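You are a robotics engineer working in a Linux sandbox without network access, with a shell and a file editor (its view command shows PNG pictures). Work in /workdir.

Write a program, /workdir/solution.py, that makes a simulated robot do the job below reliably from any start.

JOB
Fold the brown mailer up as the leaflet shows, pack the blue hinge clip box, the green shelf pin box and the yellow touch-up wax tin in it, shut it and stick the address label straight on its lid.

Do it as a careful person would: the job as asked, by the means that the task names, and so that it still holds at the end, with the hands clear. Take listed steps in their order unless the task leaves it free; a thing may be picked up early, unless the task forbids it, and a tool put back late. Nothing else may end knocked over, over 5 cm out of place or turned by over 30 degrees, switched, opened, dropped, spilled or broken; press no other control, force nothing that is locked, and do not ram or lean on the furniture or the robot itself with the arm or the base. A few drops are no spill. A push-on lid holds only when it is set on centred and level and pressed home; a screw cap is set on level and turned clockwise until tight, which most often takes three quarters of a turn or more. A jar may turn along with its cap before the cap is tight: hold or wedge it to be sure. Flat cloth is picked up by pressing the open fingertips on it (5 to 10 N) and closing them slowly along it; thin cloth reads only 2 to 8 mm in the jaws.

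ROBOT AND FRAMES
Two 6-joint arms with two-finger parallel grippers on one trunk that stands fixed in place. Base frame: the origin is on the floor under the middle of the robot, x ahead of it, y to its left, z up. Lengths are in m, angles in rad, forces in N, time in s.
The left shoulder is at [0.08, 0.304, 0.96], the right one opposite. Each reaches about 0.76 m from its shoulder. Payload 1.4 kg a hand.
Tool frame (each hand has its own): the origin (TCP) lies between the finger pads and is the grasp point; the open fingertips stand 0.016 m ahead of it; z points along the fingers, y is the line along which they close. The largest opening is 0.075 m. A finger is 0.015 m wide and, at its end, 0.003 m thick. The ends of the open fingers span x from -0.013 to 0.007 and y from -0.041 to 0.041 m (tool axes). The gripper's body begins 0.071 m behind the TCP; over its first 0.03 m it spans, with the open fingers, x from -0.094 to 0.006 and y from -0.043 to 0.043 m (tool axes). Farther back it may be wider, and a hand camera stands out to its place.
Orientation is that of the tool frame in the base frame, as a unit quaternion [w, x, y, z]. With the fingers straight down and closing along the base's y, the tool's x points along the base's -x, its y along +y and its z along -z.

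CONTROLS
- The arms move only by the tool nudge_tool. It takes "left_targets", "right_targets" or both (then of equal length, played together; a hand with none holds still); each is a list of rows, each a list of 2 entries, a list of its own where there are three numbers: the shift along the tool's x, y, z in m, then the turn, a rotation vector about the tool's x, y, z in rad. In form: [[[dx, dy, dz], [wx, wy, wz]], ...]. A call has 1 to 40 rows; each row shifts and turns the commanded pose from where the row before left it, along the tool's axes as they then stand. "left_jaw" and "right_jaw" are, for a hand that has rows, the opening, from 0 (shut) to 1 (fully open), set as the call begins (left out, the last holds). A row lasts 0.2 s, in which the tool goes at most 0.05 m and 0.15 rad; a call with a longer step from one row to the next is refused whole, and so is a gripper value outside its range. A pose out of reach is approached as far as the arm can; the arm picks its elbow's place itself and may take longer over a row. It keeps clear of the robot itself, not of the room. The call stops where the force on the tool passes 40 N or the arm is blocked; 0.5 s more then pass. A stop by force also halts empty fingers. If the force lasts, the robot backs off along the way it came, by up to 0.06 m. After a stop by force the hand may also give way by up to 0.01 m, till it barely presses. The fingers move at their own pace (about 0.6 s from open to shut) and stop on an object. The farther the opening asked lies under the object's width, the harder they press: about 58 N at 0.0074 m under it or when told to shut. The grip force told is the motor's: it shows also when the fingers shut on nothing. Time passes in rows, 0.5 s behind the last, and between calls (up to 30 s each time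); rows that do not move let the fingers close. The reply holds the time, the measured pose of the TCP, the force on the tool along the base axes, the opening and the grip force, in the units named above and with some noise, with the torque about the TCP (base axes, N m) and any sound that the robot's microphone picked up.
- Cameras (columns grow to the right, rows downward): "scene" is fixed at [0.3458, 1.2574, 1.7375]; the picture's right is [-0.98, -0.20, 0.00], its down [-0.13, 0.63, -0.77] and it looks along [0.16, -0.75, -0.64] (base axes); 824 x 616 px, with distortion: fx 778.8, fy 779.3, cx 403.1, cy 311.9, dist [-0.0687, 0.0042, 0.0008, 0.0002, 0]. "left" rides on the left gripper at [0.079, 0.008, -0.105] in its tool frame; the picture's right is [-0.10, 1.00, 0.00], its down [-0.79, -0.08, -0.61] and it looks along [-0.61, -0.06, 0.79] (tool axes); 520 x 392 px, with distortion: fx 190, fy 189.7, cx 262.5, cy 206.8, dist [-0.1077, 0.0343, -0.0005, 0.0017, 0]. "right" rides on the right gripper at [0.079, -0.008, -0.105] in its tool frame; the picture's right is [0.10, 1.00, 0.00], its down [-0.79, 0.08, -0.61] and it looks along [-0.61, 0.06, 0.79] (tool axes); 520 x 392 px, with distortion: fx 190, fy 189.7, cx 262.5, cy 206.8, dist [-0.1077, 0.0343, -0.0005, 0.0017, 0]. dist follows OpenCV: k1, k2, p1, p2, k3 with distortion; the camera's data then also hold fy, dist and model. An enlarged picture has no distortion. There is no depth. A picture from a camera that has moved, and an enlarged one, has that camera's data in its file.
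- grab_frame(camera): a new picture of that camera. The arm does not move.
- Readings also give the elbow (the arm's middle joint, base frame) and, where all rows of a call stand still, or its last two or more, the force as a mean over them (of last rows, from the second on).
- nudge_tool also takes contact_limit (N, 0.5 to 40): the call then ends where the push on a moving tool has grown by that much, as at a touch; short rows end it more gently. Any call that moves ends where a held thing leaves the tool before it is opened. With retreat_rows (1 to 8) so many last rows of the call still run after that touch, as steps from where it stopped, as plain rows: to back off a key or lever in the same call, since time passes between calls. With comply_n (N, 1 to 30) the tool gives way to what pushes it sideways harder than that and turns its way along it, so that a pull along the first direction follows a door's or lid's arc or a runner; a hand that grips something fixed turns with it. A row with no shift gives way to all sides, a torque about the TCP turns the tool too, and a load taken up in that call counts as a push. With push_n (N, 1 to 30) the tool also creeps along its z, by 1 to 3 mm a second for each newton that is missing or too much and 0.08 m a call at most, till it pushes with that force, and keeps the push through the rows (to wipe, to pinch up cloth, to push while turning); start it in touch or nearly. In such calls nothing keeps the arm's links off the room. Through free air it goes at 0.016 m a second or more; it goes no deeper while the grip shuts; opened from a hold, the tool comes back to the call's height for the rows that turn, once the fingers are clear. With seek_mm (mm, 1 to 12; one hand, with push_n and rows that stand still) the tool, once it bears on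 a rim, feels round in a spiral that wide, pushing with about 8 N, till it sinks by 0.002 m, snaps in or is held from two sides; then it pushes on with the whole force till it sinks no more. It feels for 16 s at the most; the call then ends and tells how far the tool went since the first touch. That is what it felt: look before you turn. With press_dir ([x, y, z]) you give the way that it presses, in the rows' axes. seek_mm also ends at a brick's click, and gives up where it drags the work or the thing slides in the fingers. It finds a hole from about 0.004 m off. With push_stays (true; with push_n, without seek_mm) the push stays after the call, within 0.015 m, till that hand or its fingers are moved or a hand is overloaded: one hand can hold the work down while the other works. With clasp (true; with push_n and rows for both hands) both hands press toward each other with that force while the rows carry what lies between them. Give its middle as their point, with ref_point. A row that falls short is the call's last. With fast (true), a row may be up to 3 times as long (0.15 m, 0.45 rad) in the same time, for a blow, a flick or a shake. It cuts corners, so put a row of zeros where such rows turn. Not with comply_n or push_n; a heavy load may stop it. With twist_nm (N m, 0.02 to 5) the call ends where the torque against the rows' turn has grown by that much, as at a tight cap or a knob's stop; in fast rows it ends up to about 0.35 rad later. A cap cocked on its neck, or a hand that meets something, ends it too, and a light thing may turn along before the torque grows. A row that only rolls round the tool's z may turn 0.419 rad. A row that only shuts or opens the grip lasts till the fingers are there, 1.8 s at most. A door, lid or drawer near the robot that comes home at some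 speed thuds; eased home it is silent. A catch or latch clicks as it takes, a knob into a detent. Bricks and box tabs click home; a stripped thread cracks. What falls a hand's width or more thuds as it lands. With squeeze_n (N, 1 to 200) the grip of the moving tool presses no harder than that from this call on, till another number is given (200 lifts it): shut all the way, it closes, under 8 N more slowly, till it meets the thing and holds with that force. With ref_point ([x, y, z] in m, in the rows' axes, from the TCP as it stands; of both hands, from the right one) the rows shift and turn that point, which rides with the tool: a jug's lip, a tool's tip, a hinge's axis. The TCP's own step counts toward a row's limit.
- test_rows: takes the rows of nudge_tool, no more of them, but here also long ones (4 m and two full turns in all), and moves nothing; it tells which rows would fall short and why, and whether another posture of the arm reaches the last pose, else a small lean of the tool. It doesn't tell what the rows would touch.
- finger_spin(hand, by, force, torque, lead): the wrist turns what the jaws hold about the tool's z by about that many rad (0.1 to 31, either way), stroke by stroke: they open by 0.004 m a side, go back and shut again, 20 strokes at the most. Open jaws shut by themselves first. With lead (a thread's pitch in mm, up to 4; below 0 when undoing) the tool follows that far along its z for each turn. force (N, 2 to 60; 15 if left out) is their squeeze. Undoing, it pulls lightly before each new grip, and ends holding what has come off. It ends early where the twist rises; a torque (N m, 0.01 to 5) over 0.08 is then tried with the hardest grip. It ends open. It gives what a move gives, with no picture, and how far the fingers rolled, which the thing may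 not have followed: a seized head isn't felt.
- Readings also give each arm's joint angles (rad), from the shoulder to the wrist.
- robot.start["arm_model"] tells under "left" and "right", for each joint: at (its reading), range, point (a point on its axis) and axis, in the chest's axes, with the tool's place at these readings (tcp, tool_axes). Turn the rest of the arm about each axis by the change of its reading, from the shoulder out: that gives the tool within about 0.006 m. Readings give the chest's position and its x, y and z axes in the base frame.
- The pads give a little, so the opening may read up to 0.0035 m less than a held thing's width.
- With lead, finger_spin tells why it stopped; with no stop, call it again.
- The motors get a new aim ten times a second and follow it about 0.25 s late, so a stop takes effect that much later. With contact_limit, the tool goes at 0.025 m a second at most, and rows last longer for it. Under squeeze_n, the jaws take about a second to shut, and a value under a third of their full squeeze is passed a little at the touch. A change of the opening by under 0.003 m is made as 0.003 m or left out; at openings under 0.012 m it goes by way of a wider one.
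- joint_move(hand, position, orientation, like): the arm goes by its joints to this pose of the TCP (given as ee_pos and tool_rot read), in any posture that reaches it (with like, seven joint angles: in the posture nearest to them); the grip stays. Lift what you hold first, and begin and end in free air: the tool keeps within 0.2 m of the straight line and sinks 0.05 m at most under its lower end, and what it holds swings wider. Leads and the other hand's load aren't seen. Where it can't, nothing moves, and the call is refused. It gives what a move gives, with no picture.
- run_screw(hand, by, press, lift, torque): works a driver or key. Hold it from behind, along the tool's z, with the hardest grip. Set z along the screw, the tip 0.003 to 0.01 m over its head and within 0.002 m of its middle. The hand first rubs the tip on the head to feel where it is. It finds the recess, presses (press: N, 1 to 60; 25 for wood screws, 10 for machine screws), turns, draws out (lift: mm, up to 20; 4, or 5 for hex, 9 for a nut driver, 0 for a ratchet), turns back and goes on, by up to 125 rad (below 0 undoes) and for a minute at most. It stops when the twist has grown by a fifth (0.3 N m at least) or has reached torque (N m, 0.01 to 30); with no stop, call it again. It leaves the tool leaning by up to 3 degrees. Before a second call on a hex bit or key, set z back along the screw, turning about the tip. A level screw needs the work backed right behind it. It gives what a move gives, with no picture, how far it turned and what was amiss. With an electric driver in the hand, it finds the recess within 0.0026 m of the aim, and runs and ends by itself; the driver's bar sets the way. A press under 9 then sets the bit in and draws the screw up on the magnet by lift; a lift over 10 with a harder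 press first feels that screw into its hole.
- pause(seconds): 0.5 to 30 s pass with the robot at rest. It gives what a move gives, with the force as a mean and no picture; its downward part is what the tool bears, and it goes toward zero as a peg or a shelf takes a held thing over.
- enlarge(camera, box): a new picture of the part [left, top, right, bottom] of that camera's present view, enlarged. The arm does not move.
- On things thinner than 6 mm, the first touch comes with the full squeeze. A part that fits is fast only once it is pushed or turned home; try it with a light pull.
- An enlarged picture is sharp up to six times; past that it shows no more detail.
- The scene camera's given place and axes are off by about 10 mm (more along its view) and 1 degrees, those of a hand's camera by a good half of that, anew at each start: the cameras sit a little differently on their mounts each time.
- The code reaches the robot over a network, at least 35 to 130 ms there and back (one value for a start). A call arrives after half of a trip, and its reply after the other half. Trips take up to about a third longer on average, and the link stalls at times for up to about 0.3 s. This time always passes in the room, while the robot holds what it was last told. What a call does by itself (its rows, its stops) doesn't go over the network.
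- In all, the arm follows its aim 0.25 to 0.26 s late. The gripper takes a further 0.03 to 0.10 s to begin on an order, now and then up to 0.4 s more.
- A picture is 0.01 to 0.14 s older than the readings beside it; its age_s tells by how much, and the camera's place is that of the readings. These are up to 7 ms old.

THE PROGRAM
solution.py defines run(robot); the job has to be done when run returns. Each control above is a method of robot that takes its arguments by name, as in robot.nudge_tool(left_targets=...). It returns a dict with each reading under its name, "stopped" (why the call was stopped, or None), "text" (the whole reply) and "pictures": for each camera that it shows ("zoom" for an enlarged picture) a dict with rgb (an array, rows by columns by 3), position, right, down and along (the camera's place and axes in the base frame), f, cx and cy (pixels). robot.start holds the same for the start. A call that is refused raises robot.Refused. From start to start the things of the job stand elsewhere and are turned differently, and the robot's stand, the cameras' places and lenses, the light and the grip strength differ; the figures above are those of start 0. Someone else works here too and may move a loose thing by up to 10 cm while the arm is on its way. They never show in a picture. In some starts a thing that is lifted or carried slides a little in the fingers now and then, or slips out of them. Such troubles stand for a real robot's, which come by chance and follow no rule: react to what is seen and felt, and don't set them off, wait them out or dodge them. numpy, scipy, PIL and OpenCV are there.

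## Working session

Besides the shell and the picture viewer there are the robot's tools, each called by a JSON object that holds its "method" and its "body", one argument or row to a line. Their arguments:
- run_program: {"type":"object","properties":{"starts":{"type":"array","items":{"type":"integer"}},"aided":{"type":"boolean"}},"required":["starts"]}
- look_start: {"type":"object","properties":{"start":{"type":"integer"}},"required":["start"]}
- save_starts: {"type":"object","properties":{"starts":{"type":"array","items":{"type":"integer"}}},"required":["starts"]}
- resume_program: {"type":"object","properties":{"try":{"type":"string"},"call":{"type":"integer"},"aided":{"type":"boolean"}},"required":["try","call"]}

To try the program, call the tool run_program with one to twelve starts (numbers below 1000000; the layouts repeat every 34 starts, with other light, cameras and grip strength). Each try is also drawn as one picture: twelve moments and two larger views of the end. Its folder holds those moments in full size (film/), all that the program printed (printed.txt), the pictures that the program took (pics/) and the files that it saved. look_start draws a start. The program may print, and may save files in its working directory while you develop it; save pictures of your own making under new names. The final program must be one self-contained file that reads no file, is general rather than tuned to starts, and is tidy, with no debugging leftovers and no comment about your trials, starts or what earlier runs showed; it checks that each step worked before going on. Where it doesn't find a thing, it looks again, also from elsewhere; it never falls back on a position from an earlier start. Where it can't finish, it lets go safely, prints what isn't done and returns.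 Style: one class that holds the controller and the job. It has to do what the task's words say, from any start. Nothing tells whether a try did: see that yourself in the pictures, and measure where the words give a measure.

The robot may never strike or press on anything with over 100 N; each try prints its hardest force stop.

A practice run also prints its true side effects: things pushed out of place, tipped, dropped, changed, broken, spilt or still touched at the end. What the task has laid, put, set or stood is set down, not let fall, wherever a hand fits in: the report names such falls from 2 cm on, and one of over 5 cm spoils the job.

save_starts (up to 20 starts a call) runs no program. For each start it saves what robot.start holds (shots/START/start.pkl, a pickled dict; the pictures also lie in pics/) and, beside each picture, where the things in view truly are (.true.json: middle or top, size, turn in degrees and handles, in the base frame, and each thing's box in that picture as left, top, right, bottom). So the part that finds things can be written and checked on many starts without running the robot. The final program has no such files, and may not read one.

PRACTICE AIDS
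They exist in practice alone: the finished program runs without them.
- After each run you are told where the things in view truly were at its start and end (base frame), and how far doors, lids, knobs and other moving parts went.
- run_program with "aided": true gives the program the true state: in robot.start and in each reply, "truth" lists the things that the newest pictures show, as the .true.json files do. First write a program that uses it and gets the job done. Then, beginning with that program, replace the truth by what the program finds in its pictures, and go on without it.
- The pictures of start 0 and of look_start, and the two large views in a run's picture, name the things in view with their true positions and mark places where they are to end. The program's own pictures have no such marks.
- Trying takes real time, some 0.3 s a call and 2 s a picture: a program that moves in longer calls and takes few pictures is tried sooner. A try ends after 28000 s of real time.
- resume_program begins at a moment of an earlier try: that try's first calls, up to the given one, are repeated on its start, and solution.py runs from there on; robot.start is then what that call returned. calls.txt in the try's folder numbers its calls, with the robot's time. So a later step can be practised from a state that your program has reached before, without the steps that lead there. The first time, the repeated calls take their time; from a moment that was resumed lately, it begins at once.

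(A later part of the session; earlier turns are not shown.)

```bash
cd /workdir && for s in 4 13 67 1 3 6 8; do echo "--- $s"; sed -n '/== flaps/,/== shut/p' runs/086_start$s/log.txt | cut -c1-200 | head -24; done
```

```text
--- 4
== flaps call 532 t=958
535 entered r tip[31 30 138] err[6 -4 -13] F[0 0 -4] f5 lid=3 tf=118 dbox[15 -1 -2]
536 wedged r tip[30 25 136] err[5 7 -10] F[1 -1 -3] f6 lid=6 dbox[15 -1 -2]
537 moved 1.9 r tip[31 5 127] err[6 14 4] F[-0 -1 -5] f7 lid=20 dbox[16 -4 -2]
538 moved 4.3 r tip[30 -7 116] err[5 15 15] F[-2 1 -9] f11 lid=31 dbox[15 -4 -2]
539 moved 7.0 r tip[25 -11 102] err[0 16 22] F[-2 1 -12] f13 lid=45 tf=115 dbox[11 3 -3]
540 moved 7.0 r tip[25 -11 101] err[-0 16 21] F[-2 1 -13] f13  dbox[11 3 -3]
541 moved 7.0 r tip[25 -11 101] err[-0 16 21] F[-2 1 -13] f13  dbox[11 3 -3]
547 recog 0.24 n364 lid:66 tf:93 | bw=90 lid=-4 dbox[171 -59 -62] tilt21
551 recog 0.44 n423 lid:86 tf:90 | lid=-7 tf=117 dbox[176 -106 -59] tilt19
555 recog 0.45 n416 lid:84 tf:96 | lid=-12 dbox[42 -38 -72] tilt19
558 recog 0.39 n473 lid:93 tf:100 | lid=-14 dbox[176 -62 -62] tilt17
561 track 0.41 n418  |  dbox[176 -62 -62] tilt17
565 track 0.44 n431  |  dbox[178 -111 -58] tilt18
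569 track 0.47 n418  |  dbox[50 -47 -62] tilt18
572 track 0.42 n419  |  dbox[172 -66 -62] tilt17
   IK 574 right [0.003 0.079] [-0.19 0.13 2.31 1.14 0.75 -2.06]
   IK 575 right [0.003 0.079] [-0.19 0.30 2.39 0.89 0.75 -2.06]
   IK 576 right [0.003 0.079] [-0.19 0.41 2.41 0.76 0.75 -2.06]
   !! 577 stopped in row 14 (right hand): the held thing left the tool; the commanded pose is now the measured one
578 slid r tip[66 -153 11] err[21 -95 -25] F[-1 10 1] f15 lid=-15 rw=78 tf=172 dbox[58 -223 -1] tilt5
   !! 581 heard: thud, thud, thud
586 track 0.13 n462  | lid=-17 dbox[128 -144 18] tilt90
590 track 0.26 n320  |  dbox[128 -144 18] tilt90
--- 13
== flaps call 580 t=1061
583 entered r tip[30 33 143] err[5 -7 -10] F[0 1 -5] f5 lid=8 tf=126 dbox[3 13 -0]
584 wedged r tip[33 25 134] err[8 2 -15] F[1 -1 -2] f5 lid=5 tf=117 dbox[5 11 -0]
585 moved 1.8 r tip[33 2 125] err[8 11 2] F[-1 2 -6] f5 lid=18 dbox[5 3 -1]
586 moved 3.4 r tip[32 -5 118] err[7 16 16] F[-3 4 -9] f8 lid=26 tf=121 dbox[5 4 -1]
587 moved 7.0 r tip[24 -10 101] err[-1 17 22] F[-3 3 -12] f14 lid=44 tf=115 dbox[-2 15 -0]
588 moved 7.0 r tip[24 -11 101] err[-1 16 21] F[-3 4 -13] f14  dbox[-2 15 -0]
589 moved 7.0 r tip[24 -11 101] err[-1 16 21] F[-3 4 -13] f15  dbox[-2 15 -0]
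595 recog 0.24 n401 lid:39 tf:71 | bw=89 lid=-11 dbox[157 -41 -60] tilt18
599 recog 0.46 n479 lid:91 tf:91 | lid=-14 dbox[41 -13 -68] tilt18
602 recog 0.30 n435 lid:76 tf:98 | lid=-12 tf=129 dbox[97 -50 -59] tilt27
== shut call 602 t=1100
--- 67
== flaps call 535 t=1006
538 entered r tip[30 31 142] err[5 -7 -10] F[1 0 -3] f5 lid=9 tf=125 dbox[-1 12 -0]
539 wedged r tip[32 24 132] err[7 4 -15] F[1 -1 -2] f7 lid=5 tf=117 dbox[1 11 -0]
540 moved 1.8 r tip[33 3 124] err[8 13 1] F[-1 -0 -4] f6 lid=19 dbox[3 8 -0]
541 moved 3.5 r tip[32 -7 115] err[7 14 13] F[-3 3 -8] f8 lid=29 dbox[3 8 -0]
542 moved 7.0 r tip[26 -14 101] err[1 13 21] F[-5 6 -15] f12 lid=42 tf=115 dbox[-3 14 -0]
543 moved 7.0 r tip[26 -14 100] err[1 13 21] F[-5 6 -15] f13  dbox[-3 14 -0]
544 moved 7.0 r tip[26 -14 100] err[1 13 20] F[-5 6 -15] f13  dbox[-3 14 -0]
550 recog 0.27 n435 lid:71 tf:99 | bw=89 lid=-13 dbox[161 -35 -61] tilt16
554 recog 0.45 n409 lid:90 tf:90 |  dbox[38 -19 -72] tilt17
557 recog 0.27 n358 lid:70 tf:77 | lid=-8 tf=133 dbox[86 -46 -59] tilt33
== shut call 557 t=1047
--- 1
== flaps call 589 t=1053
592 entered r tip[30 31 143] err[5 -6 -8] F[1 0 -3] f6 lid=10 tf=126 dbox[-2 6 -0]
593 wedged r tip[30 22 135] err[5 2 -12] F[1 -1 -1] f5 tf=132 dbox[-2 6 -0]
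594 moved 1.8 r tip[30 0 124] err[5 10 2] F[0 -0 -4] f5 lid=26 dbox[-1 5 -0]
595 moved 3.0 r tip[30 -13 106] err[5 8 5] F[-0 1 -5] f4 lid=40 tf=130 dbox[-1 5 -0]
596 moved 4.2 r tip[31 -31 70] err[6 -4 -10] F[0 0 -4] f5 lid=72 tf=118 dbox[-1 5 -0]
597 over r tip[31 -32 73] err[6 -6 -6] F[1 -2 1] f5 lid=74 tf=107 dbox[-2 7 -0]
598 in r tip[28 -29 82] err[3 9 3] F[-0 -2 -2] f5 lid=63 tf=103 dbox[-2 6 -0]
600 down r tip[31 -41 57] err[6 2 -3] F[-1 -1 -13] f15 lid=91 tf=88 dbox[0 0 -2]
606 recog 0.74 n514 lid:88 tf:88 |  dbox[-4 7 -0]
== shut call 606 t=1087
--- 3
== flaps call 547 t=950
550 entered r tip[27 30 142] err[2 -7 -10] F[0 1 -4] f5 lid=6 tf=127 dbox[-9 -5 1]
551 wedged r tip[27 24 137] err[2 4 -10] F[1 -0 -2] f6 tf=123 dbox[-9 -5 1]
552 moved 1.8 r tip[28 2 127] err[3 12 5] F[-1 1 -6] f6 lid=20 dbox[-7 -9 1]
553 moved 3.9 r tip[28 -9 111] err[3 12 10] F[-1 0 -6] f7 lid=34 tf=127 dbox[-7 -9 1]
554 moved 6.6 r tip[27 -16 90] err[2 11 10] F[-2 2 -11] f9 lid=49 tf=130 dbox[-7 -9 1]
555 moved 7.0 r tip[27 -17 89] err[2 10 10] F[-2 1 -11] f10  dbox[-7 -9 1]
556 moved 7.0 r tip[27 -17 89] err[2 10 10] F[-2 1 -11] f10  dbox[-7 -9 1]
   !! 557 stopped in row 3 (right hand): the held thing left the tool; the commanded pose is now the measured one
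558 over r tip[24 -7 96] err[-1 19 17] F[-1 -2 -4] f6 lid=37 tf=134 dbox[-11 -12 0]
559 in r tip[24 -15 94] err[-1 23 15] F[-1 -3 -3] f5 lid=32 tf=100 dbox[-11 -15 0]
561 down r tip[23 -8 84] err[-2 35 25] F[-3 -1 -17] f20 lid=34 tf=110 dbox[-11 -15 0]
   !! 562 stopped in row 8 (right hand): the held thing left the tool; the commanded pose is now the measured one
569 recog 0.78 n391 lid:20 tf:69 | lid=19 tf=70 dbox[-9 -7 2]
572 entered r tip[33 7 123] err[8 -10 -16] F[0 2 -2] f3 lid=30 tf=114 dbox[-6 4 6]
573 wedged r tip[33 2 123] err[8 5 -7] F[-0 1 -2] f4 lid=34 tf=122 dbox[-4 3 5]
574 moved 1.8 r tip[34 -11 113] err[9 -1 -9] F[-0 -0 -2] f4 lid=44 tf=116 dbox[-4 3 5]
575 moved 1.8 r tip[34 -18 97] err[9 3 -5] F[-1 1 -3] f3 lid=53 dbox[-4 4 5]
576 moved 1.8 r tip[33 -21 81] err[8 6 1] F[-1 1 -3] f4 lid=65 dbox[-5 6 5]
577 over r tip[30 -24 77] err[5 2 -2] F[-0 -1 -1] f4 lid=72 tf=102 dbox[-7 7 5]
578 in r tip[26 -32 80] err[1 6 1] F[0 -2 -1] f3 lid=70 dbox[-7 6 4]
580 down r tip[30 -44 57] err[5 -0 -2] F[-1 -0 -13] f15 lid=91 tf=88 dbox[-4 -1 3]
586 recog 0.76 n505 lid:91 tf:87 | lid=90 tf=90 dbox[-10 -0 1]
== shut call 586 t=1022
--- 6
== flaps call 529 t=979
532 entered r tip[27 32 147] err[2 -4 -4] F[-0 1 -6] f5 lid=9 tf=127 dbox[8 -6 -1]
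533 wedged r tip[28 21 136] err[3 2 -11] F[0 0 -3] f4 tf=133 dbox[8 -6 -2]
534 moved 1.8 r tip[30 -1 125] err[5 9 3] F[-1 1 -6] f7 lid=25 dbox[10 -10 -3]
535 moved 2.9 r tip[29 -10 109] err[4 11 8] F[-1 2 -7] f6 lid=34 tf=131 dbox[10 -10 -3]
536 moved 5.1 r tip[29 -19 89] err[4 9 9] F[-2 3 -9] f7 lid=51 dbox[10 -10 -3]
537 moved 7.0 r tip[29 -19 88] err[4 8 8] F[-2 2 -11] f9  dbox[10 -10 -3]
538 moved 7.0 r tip[29 -19 88] err[4 8 8] F[-2 2 -11] f8 lid=52 dbox[10 -10 -3]
539 over r tip[28 -17 88] err[3 8 9] F[-2 -0 -5] f6 tf=132 dbox[10 -10 -3]
540 in r tip[26 -17 94] err[1 21 15] F[-2 -2 -4] f9 lid=41 tf=110 dbox[9 -10 -3]
542 down r tip[24 -19 68] err[-1 24 9] F[-0 -2 -14] f15 lid=75 tf=118 dbox[9 -10 -3]
548 recog 0.78 n425 lid:68 tf:97 | lid=65 tf=105 dbox[6 -4 -1]
551 in r tip[24 -36 81] err[-1 2 2] F[-1 -0 -5] f5 lid=68 dbox[6 -4 -1]
553 down r tip[27 -42 59] err[2 1 -1] F[-1 -0 -15] f15 lid=91 tf=88 dbox[7 -6 -1]
559 recog 0.74 n512 lid:89 tf:87 |  dbox[6 -3 -0]
== shut call 559 t=1038
--- 8
== flaps call 537 t=940
540 entered r tip[30 28 138] err[5 -8 -13] F[1 -0 -2] f5 lid=8 tf=126 dbox[-3 -5 -0]
541 wedged r tip[31 23 135] err[6 3 -13] F[1 -1 -0] f7 lid=6 tf=116 dbox[-1 -7 -0]
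542 moved 1.8 r tip[32 1 124] err[7 10 2] F[-1 -1 -4] f6 lid=21 dbox[-0 -11 -0]
543 moved 3.1 r tip[32 -4 118] err[7 17 17] F[-3 4 -10] f8 lid=28 tf=120 dbox[-0 -10 -1]
544 moved 7.0 r tip[32 -10 93] err[7 18 14] F[-1 -2 -8] f7 lid=45 tf=129 dbox[-1 -9 -0]
545 moved 7.0 r tip[31 -12 90] err[6 15 11] F[-2 -0 -11] f9 lid=47 dbox[-1 -9 -0]
546 moved 7.0 r tip[31 -12 90] err[6 15 11] F[-2 -0 -11] f8  dbox[-1 -9 -0]
547 over r tip[31 -2 97] err[6 24 18] F[-2 -3 -3] f8 lid=36 tf=132 dbox[-2 -10 -1]
548 in r tip[28 -10 96] err[3 28 17] F[-2 -4 -4] f6 lid=33 tf=96 dbox[-3 -12 -1]
550 down r tip[26 -1 85] err[1 42 26] F[-2 -2 -17] f19 tf=108 dbox[-3 -12 -1]
   !! 551 stopped in row 9 (right hand): the held thing left the tool; the commanded pose is now the measured one
558 recog 0.80 n341 lid:21 tf:71 | lid=21 tf=74 dbox[-3 -8 1]
561 entered r tip[34 9 125] err[9 -7 -14] F[0 2 -2] f4 lid=35 tf=108 dbox[-1 6 5]
562 wedged r tip[34 3 124] err[9 7 -5] F[1 -0 -1] f5 lid=36 tf=112 dbox[0 8 5]
563 moved 1.8 r tip[35 -8 114] err[10 1 -8] F[-0 0 -3] f5 lid=46 tf=106 dbox[0 7 5]
564 moved 1.8 r tip[35 -18 96] err[10 3 -6] F[-1 2 -4] f5 lid=57 dbox[0 8 5]
565 moved 1.8 r tip[34 -21 79] err[9 6 -1] F[-0 -1 -0] f8 lid=68 dbox[-1 9 5]
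566 over r tip[30 -23 79] err[5 3 0] F[-1 -1 -2] f5 lid=71 tf=103 dbox[-1 9 5]
567 in r tip[26 -33 79] err[1 5 -0] F[-0 -2 -2] f3 lid=73 dbox[-1 8 5]
569 down r tip[30 -44 57] err[5 -1 -2] F[-0 -0 -14] f17 lid=92 tf=88 dbox[1 3 4]
575 recog 0.74 n498 lid:89 tf:88 |  dbox[-4 -2 1]
== shut call 575 t=1010
```

```bash
cd /workdir && cat src/d_control.py
```

```text
# Where the right hand holds the base down while a wall is folded: out, y and the fingers' attitude.
WALL_HOLDS = {'back wall': (-0.01, -0.03, (80, 46, 80)), 'front wall': (0.045, 0.023, (35, 26, 90))}
EAR_HOLD, SIDE_HOLD, LABEL_HOLD = (0.045, -0.006, (55, 14, 95)), (0.015, -0.01, (60, 29, 0)), (-20, 45, 90)
# The wall's angle, the ear's angle and the fingers' slant while a wall is turned up; last, where it is let go.
WALL_STAGES = {'back wall': ((0, 42, 0), (45, 36, 10), (72, 18, 30), (92, 0, 37), (98, -18, 45), (66, 2, 37)),
               'front wall': ((0, 42, -10), (35, 38, 20), (60, 24, 42), (88, 2, 52), (100, -11, 50), (68, 0, 55))}

# The pushing finger's attitude (toward, tilt, roll) by the angle of the flap that it pushes.
FRONT_PUSH = ((20, 65, 25, 90), (60, 60, 32, 90), (90, 58, 42, 85), (105, 55, 45, 55), (120, 52, 45, 15),
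              (135, 50, 45, -10), (150, 45, 44, -20))
# The angles of a side's outer wall, top and inner wall that it may be left at.
ROLLED_SIDE = ((90, 80, 100), (58, 40, 65), (57, 54, 48))
RAISED_SIDE = ((50, 3, 9), (0, 4, 16))
# The lid's and the tuck flap's angles after a try to shut it.
OPEN_LID = ((18, 72), (2, 60), (36, 72), (54, 72))
# How the label may be taken: the camera's side, the fingers' skew and their tilt.
LABEL_GRIPS = ((1, 0, 50), (-1, 0, 50), (1, 20, 50), (-1, -20, 50), (1, 20, 42), (-1, -20, 42), (1, 32, 42), (1, 20, 35))
ASIDE_TILTS = (25, 35, 12, 45, 0)
LABEL_LOOKOUTS = ((0.42, -0.27), (0.55, -0.3), (0.36, -0.15), (0.36, -0.4))
ITEM_LOOKOUTS = ((0.48, 0.4), (0.4, 0.55), (0.58, 0.3), (0.36, 0.25), (0.42, 0.05))


def scheduled(table, at):
    first, *others = np.transpose(table)
    return [np.interp(at, first, column) for column in others]


class Unfinished(Exception):
    """A step could not be done."""


def tries(count, done, failure):
    """Counts the tries at a step till it is done."""
    for attempt in range(count):
        if done():
            return
        yield attempt
    if not done():
        raise Unfinished(failure)


class MailerJob:
    """The two arms' controller and the job that it does."""

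    def __init__(self, robot):
        self.robot, self.reading = robot, robot.start
        self.arms = {}
        for hand in HANDS:
            model = arm_model(robot.start['arm_model'][hand], np.array(robot.start['chest position']))
            self.arms[hand] = SimpleNamespace(model=model, offset=np.zeros(6), mount=np.eye(4), jaw=1.0, holding=False)
            self.adopt(hand)
        self.scene_error = np.eye(4)
        self.box, self.angles = None, dict.fromkeys(NAMES[1:], 0.0)
        self.sightings, self.survey, self.clicks = [], [], 0
        self.trouble, self.carrying = None, False
        self.places, self.label, self.leaflet, self.wood = {}, None, None, None
        self.plan, self.station = None, None

    # ------------------------------------------------------------ moving

    def call(self, control, **arguments):
        reply = getattr(self.robot, control)(**arguments)
        if 'left_ee_pos' in reply:
            self.reading = reply
        self.clicks += sum(line.count('click') for line in reply['text'].splitlines() if line.startswith('heard'))
        return reply

    def read_joints(self, hand):
        return np.array(self.reading[f'{hand}_joint angles'])[JOINTS]

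    def read_pose(self, hand):
        w, x, y, z = self.reading[f'{hand}_tool_rot']
        return pose(Rotation.from_quat([x, y, z, w]).as_matrix(), self.reading[f'{hand}_ee_pos'])

    def correction(self, hand, q, offset):
        """What turns a pose reckoned from the motors into the true one."""
        model = self.arms[hand].model
        return forward(model, q + offset)[0] @ inverse(forward(model, q)[0])

    def torques(self, hand):
        """The joints' outside load, from how far they stand off their command."""
        arm, q = self.arms[hand], self.read_joints(hand)
        return STIFFNESS * (solve_joints(arm.model, arm.sent, q)[0] - q - arm.lag)

    def true_pose(self, hand):
        offset = self.arms[hand].offset - FLEX * self.torques(hand)
        return self.correction(hand, self.read_joints(hand), offset) @ self.read_pose(hand)

    def felt(self, hand):
        """The force with which the fingertip pushes."""
        M, J, _ = forward(self.arms[hand].model, self.read_joints(hand))
        J = J[:3] + np.cross(J[3:].T, M[:3, :3] @ TIP).T
        trust = 1 / (STIFFNESS * FRICTION_LAG)
        return np.linalg.lstsq(J.T * trust[:, None], trust * self.torques(hand), rcond=None)[0]

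    def adopt(self, hand):
        """Takes the hand's present pose as its aim, as the robot does after a stop."""
        arm = self.arms[hand]
        arm.sent, arm.lag, arm.force, arm.adrift = self.read_pose(hand), np.zeros(6), np.zeros(6), True
        arm.aim, arm.q = self.true_pose(hand), self.read_joints(hand) + arm.offset

    def command_for(self, hand, aim, force):
        """The pose to ask for so that the soft, sticky joints bring the fingertip to the aim and push with the force.

        The force has six entries: its last three are a torque about the fingertip.
        """
        arm = self.arms[hand]
        q, _ = solve_joints(arm.model, aim, arm.q)
        arm.lag = np.clip(arm.lag + 4 * (q - arm.q), -FRICTION_LAG, FRICTION_LAG)
        arm.q, arm.aim, arm.force = q, aim, force
        torque = forward(arm.model, q)[1].T @ np.r_[force[:3], force[3:] + np.cross(aim[:3, :3] @ TIP, force[:3])]
        asked = q - arm.offset + torque * (1 / STIFFNESS + FLEX) + arm.lag
        return forward(arm.model, np.clip(asked, arm.model.limits[:, 0] + 0.01, arm.model.limits[:, 1] - 0.01))[0]

    def go(self, paths, speed=0.22, jaws=None, still=0, **options):
        """Plays a path of poses, or of poses with forces, for each hand named. Tells whether it ran to its end."""
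        jaws, steps = jaws or {}, {}
        for hand in {**paths, **jaws}:
            arm, path = self.arms[hand], paths.get(hand, [])
            path = [(w, []) if isinstance(w, np.ndarray) else w for w in [(arm.aim, arm.force), *path]]
            steps[hand] = [(M, np.pad(force, (0, 6 - len(force)))) for M, force in path]
        legs = max(2, *map(len, steps.values()))
        steps = {hand: s + s[-1:] * (legs - len(s)) for hand, s in steps.items()}
        commands = []
        for i in range(legs - 1):
            need = max(max(far / speed, turn / 0.68, np.linalg.norm(s[i + 1][1] - s[i][1]) / 20)
                       for s in steps.values() for far, turn in [gap(s[i][0], s[i + 1][0])])
            count = max(1, int(np.ceil(need / 0.2 - 1e-6)))
            commands += [{hand: self.command_for(hand, between(s[i][0], s[i + 1][0], u), (1 - u) * s[i][1] + u * s[i + 1][1])
                          for hand, s in steps.items()} for u in np.arange(1, count + 1) / count]
        return self.send(commands + commands[-1:] * still, jaws, options)

    def in_rows(self, commands):
        """The commands with more put in between wherever a step is too long for one row."""
        rows, last = [], {hand: self.arms[hand].sent for hand in commands[0]}
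        for wanted in commands:
            parts = max(int(max((far + 0.016 * turn) / 0.049, turn / 0.148)) + 1
                        for hand in wanted for far, turn in [gap(last[hand], wanted[hand])])
            rows += [{hand: between(last[hand], M, (k + 1) / parts) for hand, M in wanted.items()} for k in range(parts)]
            last = wanted
        return rows

    def send(self, commands, jaws, options):
        """Plays the commands. Where card coming off the fingers or a resting hand stops a call, the rest is played on."""
        for hand, jaw in jaws.items():
            self.arms[hand].jaw = float(np.clip(jaw, 0, 1))
        orders, slips = {f'{hand}_jaw': self.arms[hand].jaw for hand in jaws}, 0
        while commands:
            commands, arguments = self.in_rows(commands), {**options, **orders}
            for hand in commands[0]:
                poses = [self.arms[hand].sent] + [row[hand] for row in commands[:40]]
                shifts = [inverse(a) @ b for a, b in zip(poses, poses[1:])]
                arguments[f'{hand}_targets'] = [[d[:3, 3].tolist(), rlog(d[:3, :3]).tolist()] for d in shifts]
                self.arms[hand].sent = poses[-1]
            reply, orders = self.call('nudge_tool', **arguments), {}
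            self.trouble = reply['stopped'] or ('out of reach' if 'hand out of reach' in reply['text'] else None)
            if not self.trouble:
                commands = commands[40:]
                continue
            reset = [hand for hand in HANDS if reply['stopped'] or f'{hand} hand out of reach' in reply['text']]
            resting = {hand: self.arms[hand].sent for hand in reset if hand not in commands[0]}
            for hand in reset:
                self.arms[hand].sent, self.arms[hand].adrift = self.read_pose(hand), True
            row = re.search(r'stopped in row (\d+) \((\w+) hand', reply['text'])
            if slips < 4 and (('left the tool' in self.trouble and not self.carrying) or (row and row[2] in resting)):
                slips += 1
                commands = [{**resting, **c} for c in commands[min(int(row[1]) if row else 1, len(commands)) - 1:]]
                continue
            for hand in commands[0]:
                sent = self.arms[hand].sent
                self.adopt(hand)
                self.arms[hand].sent = sent
            if resting:
                trouble = self.trouble
                self.send([resting], {}, {})
                self.trouble = trouble
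            return False
        return True

    def anchor(self, hand):
        """In free air: gives the robot an absolute aim again after a stop has left it in doubt."""
        arm = self.arms[hand]
        if arm.adrift:
            x, y, z, w = Rotation.from_matrix(arm.sent[:3, :3]).as_quat().tolist()
            with suppress(self.robot.Refused):
                self.call('joint_move', hand=hand, position=arm.sent[:3, 3].tolist(), orientation=[w, x, y, z])
                arm.adrift = False

    def wait(self, seconds):
        self.call('pause', seconds=float(seconds))

    def within_reach(self, hand, aim):
        """The aim, leant away from the shoulder about its fingertip as far as the arm's length asks for."""
        model, tip = self.arms[hand].model, apply(aim, TIP)
        across = np.cross(unit((tip - model.points[0]) * [1, 1, 0]), UP)
        q = model.at
        for _ in range(12):
            q, error = solve_joints(model, aim, np.where(np.arange(6) == 2, np.maximum(q, 0.7), q), 0.05)
            lack = 0.52 * (np.cos(q[2] / 2) - np.cos(STRAIGHTEST / 2)) + error
            if lack < 0.001:
                break
            aim = tip_at(tip, rexp(across * min(lack / 0.25, 0.15)) @ aim[:3, :3])
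        return aim

    def settle(self, hands, most=10, rounds=3, close=0.002, along=(1, 1, 1)):
        """Takes up the load that keeps the fingertips off their aims. Tells how far off they still are."""
        counted = self.box[:3, :3] * along @ self.box[:3, :3].T
        for left in range(rounds, -1, -1):
            off = {hand: counted @ (apply(self.arms[hand].aim, TIP) - apply(self.true_pose(hand), TIP)) for hand in hands}
            worst = max(map(np.linalg.norm, off.values()))
            if worst < close or not left:
                return worst
            paths = {}
            for hand in hands:
                arm = self.arms[hand]
                M, J, _ = forward(arm.model, arm.q)
                J = J[:3] + np.cross(J[3:].T, M[:3, :3] @ TIP).T
                more = np.pad(counted @ np.linalg.solve(J * (1 / STIFFNESS + FLEX) @ J.T, off[hand]), (0, 3))
                paths[hand] = [(arm.aim, np.clip(arm.force + more, np.minimum(arm.force, -most), np.maximum(arm.force, most)))]
            self.go(paths, still=1)

    # ------------------------------------------------------------ seeing

    def view_of(self, camera, picture):
        view = make_view(picture)
        view.camera = camera
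        if camera in HANDS:
            view.q, view.sag = self.read_joints(camera), FLEX * self.torques(camera) * self.arms[camera].force.any()
        return self.corrected(view)

    def corrected(self, view):
        if view.camera in HANDS:
            arm = self.arms[view.camera]
            view.pose = view.prior = self.correction(view.camera, view.q, arm.offset - view.sag) @ view.told @ arm.mount
        else:
            view.pose = view.prior = self.scene_error @ view.told
        return view

    def look(self, camera):
        return self.view_of(camera, self.call('grab_frame', camera=camera)['pictures'][camera])

    def measure(self, views, box, spans, guesses):
        """Takes up the box's pose and fold angles from the views, if one of the guesses fits them."""
        fit = max((measure_mailer(views, box, self.angles, spans or {}, guess) for guess in guesses), key=evidence)
        if fit.score > 0.45:
            self.box, self.angles = fit.box, fit.angles
        self.fit = fit
        return fit.score > 0.45

    def track(self, spans=None, cameras=HANDS, guesses=((),)):
        """Brings the box's pose and the angles of the creases named up to date from new pictures."""
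        return self.measure([self.look(camera) for camera in cameras], self.box, spans, guesses)

    def watch(self, spans=None, cameras=HANDS, guesses=((),)):
        """Tracks the box; where it is not seen in its place, both hands look for it from above."""
        if self.track(spans, cameras, guesses):
            return
        for out, height in ((0.2, 0.22), (0.16, 0.26), (0.26, 0.2)):
            self.park(*HANDS)
            self.go({hand: [self.overview(hand, out, -0.06, height, 20, 15, 30)] for hand in HANDS}, still=2)
            views = [self.look(hand) for hand in HANDS]
            if self.measure(views, search_mailer(views, self.box, {**self.angles, **dict(guesses[0])}), spans, guesses):
                self.park(*HANDS)
                self.track(spans, HANDS, guesses)
                return
        raise Unfinished('the mailer is not to be seen')

    def note_sighting(self, view, slack):
        """Measures where a hand's camera stands to the flat blank."""
        fit = fit_mailer([view], self.box, {}, box_slack=(1e-5, 1e-5), camera_slack=slack)
        if fit.score < 0.5:
            fit = locate_blank(view)
            view.prior = self.box @ inverse(fit.box) @ fit.poses[0]
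            if gap(view.prior, view.told)[1] > 0.3:
                return
        else:
            view.prior = fit.poses[0]
        fit = fit_mailer([view], self.box, {}, box_slack=(1e-5, 1e-5), camera_slack=(0.05, 0.2), widths=(3, 2, 1.5, 1.5))
        if fit.score > 0.48 and fit.count > 60:
            lever = apply(view.pose, [0, 0, 0.15]) - view.pose[:3, 3]
            swing = np.block([[np.eye(3), np.cross(np.eye(3), lever).T * -1], [np.zeros((3, 3)), np.eye(3)]])
            doubt = fit.covariance[3:, 3:] + swing @ np.diag(np.repeat([0.0007, 0.002], 3) ** 2) @ swing.T
            self.sightings.append(SimpleNamespace(hand=view.camera, q=view.q, told=view.told, box=self.box, pose=view.pose,
                                                  weight=np.linalg.inv(np.linalg.cholesky(doubt))))

    def solve_calibration(self):
        """Finds the joints' offsets, the cameras' mounting errors and the blank's pose that explain the sightings."""
        spread = np.r_[np.tile([0.01, 0.015, 0.02, 0.04, 0.04, 0.04, 0.006, 0.006, 0.008, 0.012, 0.012, 0.012], 2),
                       0.1, 0.1, 0.5]

        def unpack(x):
            hands = {hand: (p[:6], pose(rexp(p[9:]), p[6:9])) for hand, p in zip(HANDS, x[:24].reshape(2, 12))}
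            return hands, pose(rexp(UP * x[26]) @ self.box[:3, :3], self.box[:3, 3] + [*x[24:26], 0])

        def misfits(x):
            hands, box = unpack(x)
            out = []
            for s in self.sightings:
                offset, mount = hands[s.hand]
                camera = s.box @ inverse(box) @ self.correction(s.hand, s.q, offset) @ s.told @ mount
                out.append(s.weight @ np.r_[camera[:3, 3] - s.pose[:3, 3], rlog(camera[:3, :3] @ s.pose[:3, :3].T)])
            return np.array(out)

        x = np.zeros(27)
        while self.sightings:
            x = least_squares(lambda x: np.r_[misfits(x).ravel(), x / spread], x, x_scale=spread, loss='soft_l1',
                              f_scale=2, max_nfev=15, ftol=1e-4).x
            errors = np.linalg.norm(misfits(x), axis=1)
            if errors.max() < 7:
                break
            del self.sightings[errors.argmax()]
        hands, self.box = unpack(x)
        for hand, arm in self.arms.items():
            arm.q = arm.q - arm.offset + hands[hand][0]
            arm.offset, arm.mount = hands[hand]
            arm.aim = forward(arm.model, arm.q)[0]
        self.misfit = errors

    def find_blank(self, views):
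        fits = [locate_blank(view) for view in views]
        support = [sum((g.score - 0.3) * g.count for g in fits if np.less(gap(f.box, g.box), (0.07, 0.2)).all())
                   + 0.1 * f.score * f.count for f in fits]
        best = fits[int(np.argmax(support))]
        return best.box if best.score > 0.48 and best.count > 100 else None

    def survey_pose(self, hand, middle, toward, tilt, roll, x, out, height):
        s = -SIDE[hand]
        R = axes(lean(-s * toward, tilt), turn_z(s * roll) @ [-1, 0, 0])
        return tip_at([x, middle + s * out, BENCH + height], R)

    def calibrate(self):
        self.box = self.find_blank([self.view_of(c, p) for c, p in self.robot.start['pictures'].items()])
        x, middle = 0.41, np.clip(self.box[1, 3], -0.05, 0.1)
        for hand in HANDS:
            self.anchor(hand)
        stations = ((0, 10, 0, 0.03, 0.22, 0.22), (0, 0, -70, -0.03, 0.18, 0.15), (90, 35, -60, 0, 0.1, 0.12),
                    (90, 42, 0, 0.02, 0.08, 0.12), (0, 5, 25, 0.0, 0.12, 0.13), (20, 35, 0, 0.1, 0.11, 0.2),
                    (0, 10, -25, 0.03, 0.3, 0.2))
        for i, (toward, tilt, roll, dx, out, height) in enumerate(stations):
            self.go({hand: [self.survey_pose(hand, middle, toward, tilt, roll, x + dx, out, height)] for hand in HANDS},
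                    still=2)
            for hand in HANDS:
                view = self.look(hand)
                self.survey.append(view)
                self.note_sighting(view, (0.015, 0.06) if i < 2 else (0.008, 0.03))
            self.solve_calibration()
```

```bash
cd /workdir && cat src/b_mailer.py && cat src/g_pack.py
```

```text
# ---------------------------------------------------------------- the mailer

WALL_Y, EAR_X, OUTER_X, TOP_X, INNER_X, RIM_X = 0.0555, 0.0947, 0.0982, 0.1574, 0.1642, 0.221
LID_Y, WING_X, TUCK_Y = 0.1145, 0.087, 0.222
WALL_SPAN, LID_SPAN, SIDE_FACE = LID_Y - WALL_Y, TUCK_Y - LID_Y, OUTER_X + CARD / 2


def mirrored(outline):
    return [(-x, y) for x, y in outline][::-1]


def rounded(cx, cy, r, first, last, n):
    return [(cx + r * np.cos(a), cy + r * np.sin(a)) for a in np.radians(np.linspace(first, last, n))]


def cut_panels():
    """Each panel's parent, a point on its crease, the crease's axis and its outline in the flat blank."""
    def both(half):
        return half + mirrored(half)
    table = {
        'base': (None, None, None, both([(OUTER_X, -WALL_Y), (OUTER_X, WALL_Y)])),
        'front wall': ('base', (0, -WALL_Y), (-1, 0),
                       both(rounded(0, -0.114, 0.0105, 70, 0, 3) + [(EAR_X, -0.114), (EAR_X, -WALL_Y)])),
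        'back wall': ('base', (0, WALL_Y), (1, 0), both([(EAR_X, WALL_Y), (EAR_X, LID_Y)])),
        'lid': ('back wall', (0, LID_Y), (1, 0), both([(WING_X, LID_Y), (WING_X, TUCK_Y)])),
        'tuck flap': ('lid', (0, TUCK_Y), (1, 0), both([(0.0825, TUCK_Y)] + rounded(0.0585, 0.252, 0.024, 0, 90, 5)))}
    ear = [(EAR_X, 0.0587), (0.147, 0.0587), (0.147, 0.097), (0.124, 0.111), (EAR_X, 0.1125)]
    wing = [(WING_X, 0.117), (0.1, 0.121), (0.115, 0.133), (0.128, 0.149), (0.137, 0.162), (0.137, 0.198),
            (WING_X, 0.216)]
    for hand, s in SIDE.items():
        for name, parent, x, outline in (
                ('front ear', 'front wall', EAR_X, [(x, -y) for x, y in ear][::-1]),
                ('back ear', 'back wall', EAR_X, ear),
                ('outer wall', 'base', OUTER_X, [(OUTER_X, -0.057), (TOP_X, -0.057), (TOP_X, 0.057), (OUTER_X, 0.057)]),
                ('wall top', f'{hand} outer wall', TOP_X,
                 [(TOP_X, -0.055), (INNER_X, -0.055), (INNER_X, 0.055), (TOP_X, 0.055)]),
                ('inner wall', f'{hand} wall top', INNER_X,
                 [(INNER_X, -0.0535), (RIM_X, -0.05), (RIM_X, 0.05), (INNER_X, 0.0535)]),
                ('wing', 'lid', WING_X, wing)):
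            table[f'{hand} {name}'] = (parent, (s * x, 0), (0, -s), outline if s > 0 else mirrored(outline))
    return {name: SimpleNamespace(parent=row[0], point=row[1], axis=row[2], outline=row[3])
            for name, row in table.items()}


PANELS = cut_panels()
NAMES = list(PANELS)
CUT, CREASE, SLOT, SLIT, FOLD, FLUTES = range(6)


def carried_by(name):
    return [] if name == 'base' else carried_by(PANELS[name].parent) + [name]


def panel_frames(angles):
    """Where each panel's part of the flat blank lies in the box frame at these fold angles."""
    frames = {'base': np.eye(4)}
    for name in NAMES[1:]:
        panel = PANELS[name]
        R, p = rexp(np.radians(angles.get(name, 0)) * np.array([*panel.axis, 0])), np.array([*panel.point, CARD / 2])
        frames[name] = frames[panel.parent] @ pose(R, p - R @ p)
    return frames


def rim_pieces(step=0.012):
    """The panels' rims in short pieces: each one's panel, ends, kind and the panel beyond it."""
    rows = []

    def add(panel, a, b, kind, beyond=-1):
        n = max(1, round(np.linalg.norm(np.subtract(b, a)) / step))
        points = np.linspace(a, b, n + 1)
        rows.extend((panel, *points[i], *points[i + 1], kind, beyond) for i in range(n))

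    def on_crease(panel, ends):
        return all(abs((x - panel.point[0]) * panel.axis[1] - (y - panel.point[1]) * panel.axis[0]) < 1e-5
                   for x, y in ends)

    for k, (name, panel) in enumerate(PANELS.items()):
        for ends in zip(panel.outline, panel.outline[1:] + panel.outline[:1]):
            children = [j for j, p in enumerate(PANELS.values()) if p.parent == name and on_crease(p, ends)]
            if panel.parent and on_crease(panel, ends):
                add(k, *ends, CREASE, NAMES.index(panel.parent))
            elif children:
                add(k, *ends, CREASE, children[0])
            elif np.linalg.norm(np.subtract(*ends)) > 0.004:
                add(k, *ends, SLIT if all(abs(x) < 0.158 and 0.056 < abs(y) < 0.059 for x, y in ends) else CUT)
    for sx in (1, -1):
        for sy in (1, -1):
            slot = [(sx * x, sy * y) for x, y in ((0.089, 0.0175), (0.089, 0.041), (0.094, 0.041), (0.094, 0.0175))]
            slot = slot[::sx * sy]
            for ends in zip(slot, slot[1:] + slot[:1]):
                add(0, *ends, SLOT)
    rows = np.array(rows)
    a, b = rows[:, 1:3], rows[:, 3:5]
    along = (b - a) / np.linalg.norm(b - a, axis=1)[:, None]
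    return SimpleNamespace(panel=rows[:, 0].astype(int), a=a, b=b, outward=np.c_[along[:, 1], -along[:, 0]],
                           kind=rows[:, 5].astype(int), beyond=rows[:, 6].astype(int))


RIMS = rim_pieces()
HULLS = [cv2.convexHull(np.float32(p.outline))[:, 0].astype(float) for p in PANELS.values()]
CARRIES = {hinge: np.array([hinge in carried_by(n) for n in NAMES]) for hinge in NAMES[1:]}


def behind_card(points, eye, frames):
    """Which points lie behind a panel, seen from the eye."""
    hidden = np.zeros(len(points), bool)
    for frame, hull in zip(frames, HULLS):
        p, e = (apply(inverse(frame), x) - UP * CARD / 2 for x in (points, eye))
        k = np.nonzero((p[:, 2] * e[2] < 0) & (np.abs(p[:, 2]) > 0.002))[0]
        x = p[k, :2] + (e[:2] - p[k, :2]) * (p[k, 2] / (p[k, 2] - e[2]))[:, None]
        d = np.roll(hull, -1, 0) - hull
        d /= np.linalg.norm(d, axis=1)[:, None]
        hidden[k] |= (d[:, 0] * (x[:, None, 1] - hull[:, 1]) - d[:, 1] * (x[:, None, 0] - hull[:, 0]) > -0.001).all(1)
    return hidden


# ---------------------------------------------------------------- the other things

LABEL, FEEDER, LEAFLET = (0.06, 0.08), (0.12, 0.118, 0.075), (0.42, 0.193)
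LEAFLET_SLOPE = np.array([0, 0.454, 0.891])
FEEDER_BEHIND, LID_Z, LABEL_X, LABEL_TILT, LABEL_DROOP = 0.043, 0.0605, 0.02, 50, 46


def flat_item(name, size, tilts, berths, shove=0.0, lid=None):
    """An item whose frame lies under its middle; the jaws close along its y. Of the round tin only the lid has colour.

    The fingers carry it into the box at one of the tilts. A berth tells the X and Y at which it is lowered, the height
    of what it comes to lie on, and the X and Y at which it is set down. It is then shoved so far to the right.
    """
    half = np.array(size[:2]) / 2
    rim = rounded(0, 0, half[0], 0, 340, 18) if lid else [half * (a, b) for a in (-1, 1) for b in (-1, 1)]
    return SimpleNamespace(name=name, colour=name.split()[0], size=size, round=bool(lid), radius=np.linalg.norm(rim[0]),
                           corners=np.array([(*p, size[2] - z) for p in rim for z in (0, lid or size[2])]),
                           tilts=tilts, berths=berths, shove=shove)


ITEMS = (flat_item('blue hinge clip box', (0.09, 0.052, 0.018), (35, 39, 30), shove=0.015, berths=(
             (0.028, 0.002, 0, 0.032, 0.006), (0.02, 0.007, 0, 0.032, 0.008), (0.02, -0.004, 0, 0.032, 0.002))),
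         flat_item('green shelf pin box', (0.044, 0.064, 0.016), (46, 43), (
             (-0.025, 0.018, 0, -0.025, 0.034), (-0.031, 0.024, 0, -0.029, 0.034), (0.03, 0.018, 0.018, 0.03, 0.018))),
         flat_item('yellow touch-up wax tin', (0.048, 0.048, 0.016), (25,), lid=0.007, berths=(
             (-0.026, -0.021, 0, -0.026, -0.015), (-0.029, -0.026, 0, -0.029, -0.019),
             (-0.026, -0.015, 0, -0.026, -0.012), (0.035, -0.018, 0.018, 0.035, -0.014))))


def label_attitude(camera, skew, tilt=LABEL_TILT):
    """The fingers' attitude in the label's frame."""
    return axes(lean(90, tilt), [camera, 0, 0]) @ rexp([0, np.radians(skew * camera), 0])

def laying(grip, slope, reach=0.066, up=0.0):
    """The hand's pose in the box frame while the label slopes down from the jaws to its far end's place on the lid."""
    c, s = cos_sin(slope)
    return tip_at([LABEL_X, 0.04 - reach * c, LID_Z + reach * s + up], label_attitude(*grip[:2]))



    # ------------------------------------------------------------ handling the items

    def leeway(self, hand, M):
        """How far the joints stay off their limits at this pose, and the arm off the robot's body, in rad or dm."""
        model = self.arms[hand].model
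        q, error = solve_joints(model, M, model.at)
        places = forward(model, q)[2]
        balls = ((places[3], 0.108), (places[4], 0.114), (apply(M, [0.087, 0, -0.118]), 0.07), (apply(M, [-0.09, 0, -0.08]), 0.11))
        return -1 if error > 0.001 else min(
            *(q - model.limits[:, 0] - 0.08), *(model.limits[:, 1] - 0.08 - q), q[2] - STRAIGHTEST,
            *(10 * (np.linalg.norm(np.maximum(p[::2] - BODY_CORNER, 0)) - radius) for p, radius in balls))

    def reachable(self, hand, M):
        return self.leeway(hand, M) > 0

    def bearing(self, hand, M):
        x, y, _ = M[:3, 3] - self.arms[hand].model.points[0]
        return np.degrees(np.arctan2(y, x))

    def overlook(self, hand, x, y, height=0.24):
        """Takes a picture of the bench round this place from well above it."""
        heading = self.bearing(hand, pose(p=[x, y, 0]))
        self.go({hand: [self.within_reach(hand, tip_at([x, y, BENCH + height], axes(-UP, turn_z(heading) @ [-1, 0, 0])))]},
                jaws={hand: 1}, still=2)
        return self.look(hand)

    def sight_item(self, item, views, near=None):
        """Takes up the item's place from the view that shows it best. Tells whether one does."""
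        best = max((locate_item(view, item, near) for view in views), key=lambda f: (f.score - 0.4) * min(f.pixels, 50))
        if best.score > 0.42:
            self.places[item.name] = best.pose
        return best.score > 0.42

    def search_item(self, item):
        for x, y in ITEM_LOOKOUTS:
            if self.sight_item(item, [self.overlook('left', x, y)]):
                return
        raise Unfinished(f'the {item.name} is not to be seen')

    def item_grip(self, place, tilt, up=0.0):
        """The hand's pose to hold an item that lies at this place, with the fingers leant along its length."""
        return place @ tip_at([0.007 * cos_sin(tilt)[1], 0, 0.0065 + up], axes(lean(0, tilt), [-1, 0, 0]))

    def can_grip(self, item, place, tilt):
        """Whether the left hand gets to the item at this place without meeting the others, the leaflet or the standing box."""
        blocks = [(self.places[other.name], np.array(other.size) * [0.5, 0.5, 1])
                  for other in ITEMS if other is not item and other.name in self.places]
        blocks.append((self.leaflet @ pose(axes(LEAFLET_SLOPE, [1, 0, 0]), [0, -LEAFLET[1] / 2, 0]), (LEAFLET[0] / 2, 0, 0.3)))
        if self.angles['back wall'] > 45:
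            blocks += [(self.box, (0.1, 0.06, 0.062)), (self.box @ pose(p=[0, 0.06, 0]), (0.14, 0.012, 0.225))]
        M = self.item_grip(place, tilt)
        return all(np.linalg.norm(np.maximum(np.abs(apply(inverse(frame) @ M, middle)) - half, 0)) > radius
                   for frame, half in blocks for *middle, radius in HAND_BALLS) and all(
            self.reachable('left', self.item_grip(place, tilt, up)) for up in (0, 0.05))

    def grip_choices(self, item, tilts, place=None):
        """The item's place, turned the way that the fingers are to lean, and their tilt, for each grip in reach."""
        place = self.places[item.name] if place is None else place
        bearing = self.bearing('left', place)
        turn = wrap(heading_of(place) - bearing, 180)
        turns = (0, 30, -30, 70, -70) if item.round else (turn, wrap(turn + 180))
        choices = [(on_bench(*place[:2, 3], bearing + turn), tilt) for tilt in tilts for turn in turns]
        return [choice for choice in choices if self.can_grip(item, *choice)]

    def pick_up(self, item, tilts):
        """Comes down on the item, looking again on the way, and lifts it. Tells the tilt, or None if it is not held."""
        hand, heights = 'left', [0.09, 0.035]
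        for _ in range(6):
            choices = self.grip_choices(item, tilts)
            if not choices:
                return None
            place, tilt = choices[0]
            if not heights:
                break
            if gap(self.arms[hand].aim, self.item_grip(place, tilt, 0.09))[0] > 0.07:
                self.rise(hand, 0.11)
            self.go({hand: [self.within_reach(hand, self.item_grip(place, tilt, heights.pop(0)))]}, jaws={hand: 1}, still=2)
            self.refind(item)
            if np.linalg.norm(self.places[item.name][:3, 3] - place[:3, 3]) > 0.025:
                heights = [0.09, 0.035]
        if self.descend(hand, [self.item_grip(place, tilt, up) for up in (0.022, 0.001)]) is None:
            return None
        self.log('around', hand)
        self.go({}, jaws={hand: 0}, still=7, squeeze_n=12)
        self.carrying = self.holds(item)
        self.log(f'width {self.reading["left_gripper_width"]}', hand)
        if not self.carrying:
            self.go({}, jaws={hand: 1}, still=3, squeeze_n=200)
        self.go({hand: [self.item_grip(place, tilt, 0.03)]}, speed=0.08)
        return tilt if self.holds(item) else None

    def holds(self, item):
        return -0.006 < self.reading['left_gripper_width'] - item.size[1] < 0.003

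    def height(self, hand):
        return apply(self.arms[hand].aim, TIP)[2] - BENCH

    def rise(self, hand, height):
        """Takes the fingertips straight up to this height, if they are lower."""
        lack = height - self.height(hand)
        if lack > 0.005:
            self.go({hand: [self.shifted(hand, self.arms[hand].aim, z=lack)]})

    def release(self, item, room):
        self.carrying = False
        self.go({}, jaws={'left': (item.size[1] + room) / OPENING}, still=3, squeeze_n=200)

    def free_spots(self, item, tilt):
        """The places on the bench that fingers at this tilt reach, the nearest ones that are in nobody's way first."""
        spots = PLAN[cv2.erode(np.uint8(self.wood), cv2.getStructuringElement(cv2.MORPH_ELLIPSE, (11, 11))) > 0]
        far = np.linalg.norm((spots - self.arms['left'].model.points[0])[:, :2], axis=1)
        spots = spots[(spots[:, 0] > self.plan.route[0][0, 3] - 0.06) & (spots[:, 0] < 0.62) & (spots[:, 1] > 0.15)
                      & (far < 0.53 + 0.25 * cos_sin(tilt)[1])]
        room = np.minimum(room_left(spots, self.plan) - item.radius, self.apart(item, spots))
        way = np.linalg.norm(spots - self.places[item.name][:3, 3], axis=1)
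        return spots[np.argsort(way + 20 * np.maximum(0.018 - room, 0))][:300]

    def apart(self, item, spots):
        """How much room the item would leave to the other ones at each of these spots."""
        return np.min([np.linalg.norm(spots - self.places[other.name][:3, 3], axis=1) - item.radius - other.radius
                       for other in ITEMS if other is not item], 0)

    def free_place(self, item, tilt):
        """Where to put the item that is held at this tilt, so that it can be gripped for packing."""
        for spot in self.free_spots(item, min(tilt, item.tilts[0])):
            for turn in (0, 25, -25):
                place = on_bench(*spot[:2], self.bearing('left', pose(p=spot)) + turn)
                if self.can_grip(item, place, tilt) and self.can_grip(item, place, item.tilts[0]):
                    return place
        return self.places[item.name]

    def draw(self, item, press=6):
        """Presses the fingertips on an item that can't be gripped where it lies, and drags it to where it can."""
        hand, start = 'left', self.places[item.name]
        bearing, near = self.bearing(hand, start), min(self.apart(item, start[None, :3, 3])[0], 0) - 0.001
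        goals = (spot for spot in self.free_spots(item, -10) if self.grip_choices(item, ASIDE_TILTS, pose(start[:3, :3], spot))
                 and self.apart(item, np.linspace(start[:3, 3], spot, 12)).min() > near)
        for goal in goals:
            for tilt, roll in ((20, 0), (35, 0), (0, 75), (0, -75), (-25, 0)):
                R = axes(lean(bearing, tilt), turn_z(bearing + roll) @ [-1, 0, 0])
                first, last = (tip_at(p + UP * item.size[2], R) for p in (start[:3, 3], goal))
                if self.reachable(hand, first) and self.reachable(hand, last):
                    force = press * (0.4 * unit(goal - start[:3, 3] + 1e-6) - UP)
                    self.rise(hand, 0.11)
                    self.go({hand: [self.shifted(hand, first, z=z) for z in (0.08, 0.015)]}, jaws={hand: 0})
                    self.go({hand: [first, (first, -press * UP), (first, force), (last, force), last]}, speed=0.06, still=1)
                    self.places[item.name] = pose(start[:3, :3], goal)
                    return
        raise Unfinished(f'the {item.name} is out of reach')

    def set_aside(self, item):
        """One try to move the item to a free place."""
        if not self.grip_choices(item, ASIDE_TILTS):
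            self.draw(item)
        elif (tilt := self.pick_up(item, ASIDE_TILTS)) is not None:
            self.put_down(item, self.free_place(item, tilt), tilt)
        self.rise('left', 0.09)
        self.refind(item)

    def put_down(self, item, place, tilt):
        self.go({'left': [self.item_grip(place, tilt, max(0.03, self.height('left') - 0.007))]}, speed=0.15)
        if self.holds(item):
            self.go({'left': [(self.item_grip(place, tilt), -2 * UP)]}, speed=0.06, still=1)
            self.places[item.name] = place
        self.release(item, OPENING)

    def refind(self, item):
        if not self.sight_item(item, [self.look('left')], self.places[item.name][:3, 3]):
            self.search_item(item)
        self.ilog(item)

    def look_in(self):
        hand = 'left'
        self.go({hand: [self.spot(hand, -0.015, -0.03, 0.15, 0, 0, 88)]}, jaws={hand: 0}, still=2)
        return self.look(hand)

    def descend(self, hand, aims):
        """Goes from aim to aim, making up at each for what the soft joints leave. None if something is in the way."""
        trim = np.zeros(3)
        for aim in aims:
            for _ in range(3):
                moved = self.go({hand: [pose(p=trim) @ aim]}, speed=0.06, still=1)
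                off = apply(aim, TIP) - apply(self.true_pose(hand), TIP)
                print('     off', fm(self.box[:3,:3].T@off*1e3), 'trim', fm(self.box[:3,:3].T@trim*1e3))
                if not moved or off[2] < -0.007 or off[2] + trim[2] < -0.009:
                    return None
                if np.linalg.norm(off) < 0.002:
                    break
                trim = np.clip(trim + 0.7 * off, -0.012, 0.012)
        return trim

    def put_in(self, item, tilt):
        """Lowers the item that is held into the first of its berths that is free, and lets go."""
        def at(x, y, z):
            return self.item_grip(self.box @ pose(turn_z(90), [x, y, CARD]), tilt, z)
        hand, (x, y, *_) = 'left', item.berths[0]
        if not self.go({hand: [at(-0.23, -0.025, 0.035), at(-0.19, -0.025, 0.085)]}, speed=0.15, still=1):
            return
        self.watch()
        self.go({hand: [at(x, y - 0.02, 0.085), at(x, y - 0.004, 0.074)]}, speed=0.12, still=1)
        self.track(cameras=[hand])
        for x, y, floor, *end in item.berths:
            if not self.holds(item):
                return
            trim = self.descend(hand, [at(x, y, z) for z in (0.068, 0.048, 0.027) if z > floor + 0.02]
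                                + [at(x, y, floor + 0.005)])
            self.log('down', hand)
            if trim is not None:
                break
            self.rise(hand, 0.08)
        else:
            return self.rise(hand, 0.1)
        path = [at(*end, floor)]
        self.go({hand: [pose(p=trim) @ M for M in (at(*end, floor + 0.004), path[0])]}, speed=0.03, still=2)
        self.log('set', hand)
        self.release(item, 0.005)
        if item.shove:
            finger = TIP + [0, item.size[1] / 2 + 0.0025, 0]
            rolled = tip_at(apply(path[0], finger), rexp(self.box[:3, 1] * -0.3) @ path[0][:3, :3], finger)
            path += [self.shifted(hand, rolled, 0, 0, 0.002), self.shifted(hand, rolled, -item.shove - 0.0025, 0, 0.002),
                     self.shifted(hand, rolled, 0.005 - item.shove, 0, 0.004)]
        path += [self.shifted(hand, path[-1], 0, -0.004, 0.03), self.shifted(hand, path[-1], 0, -0.012, 0.085)]
        self.go({hand: [pose(p=trim) @ M for M in path[1:]]}, speed=0.05)
```

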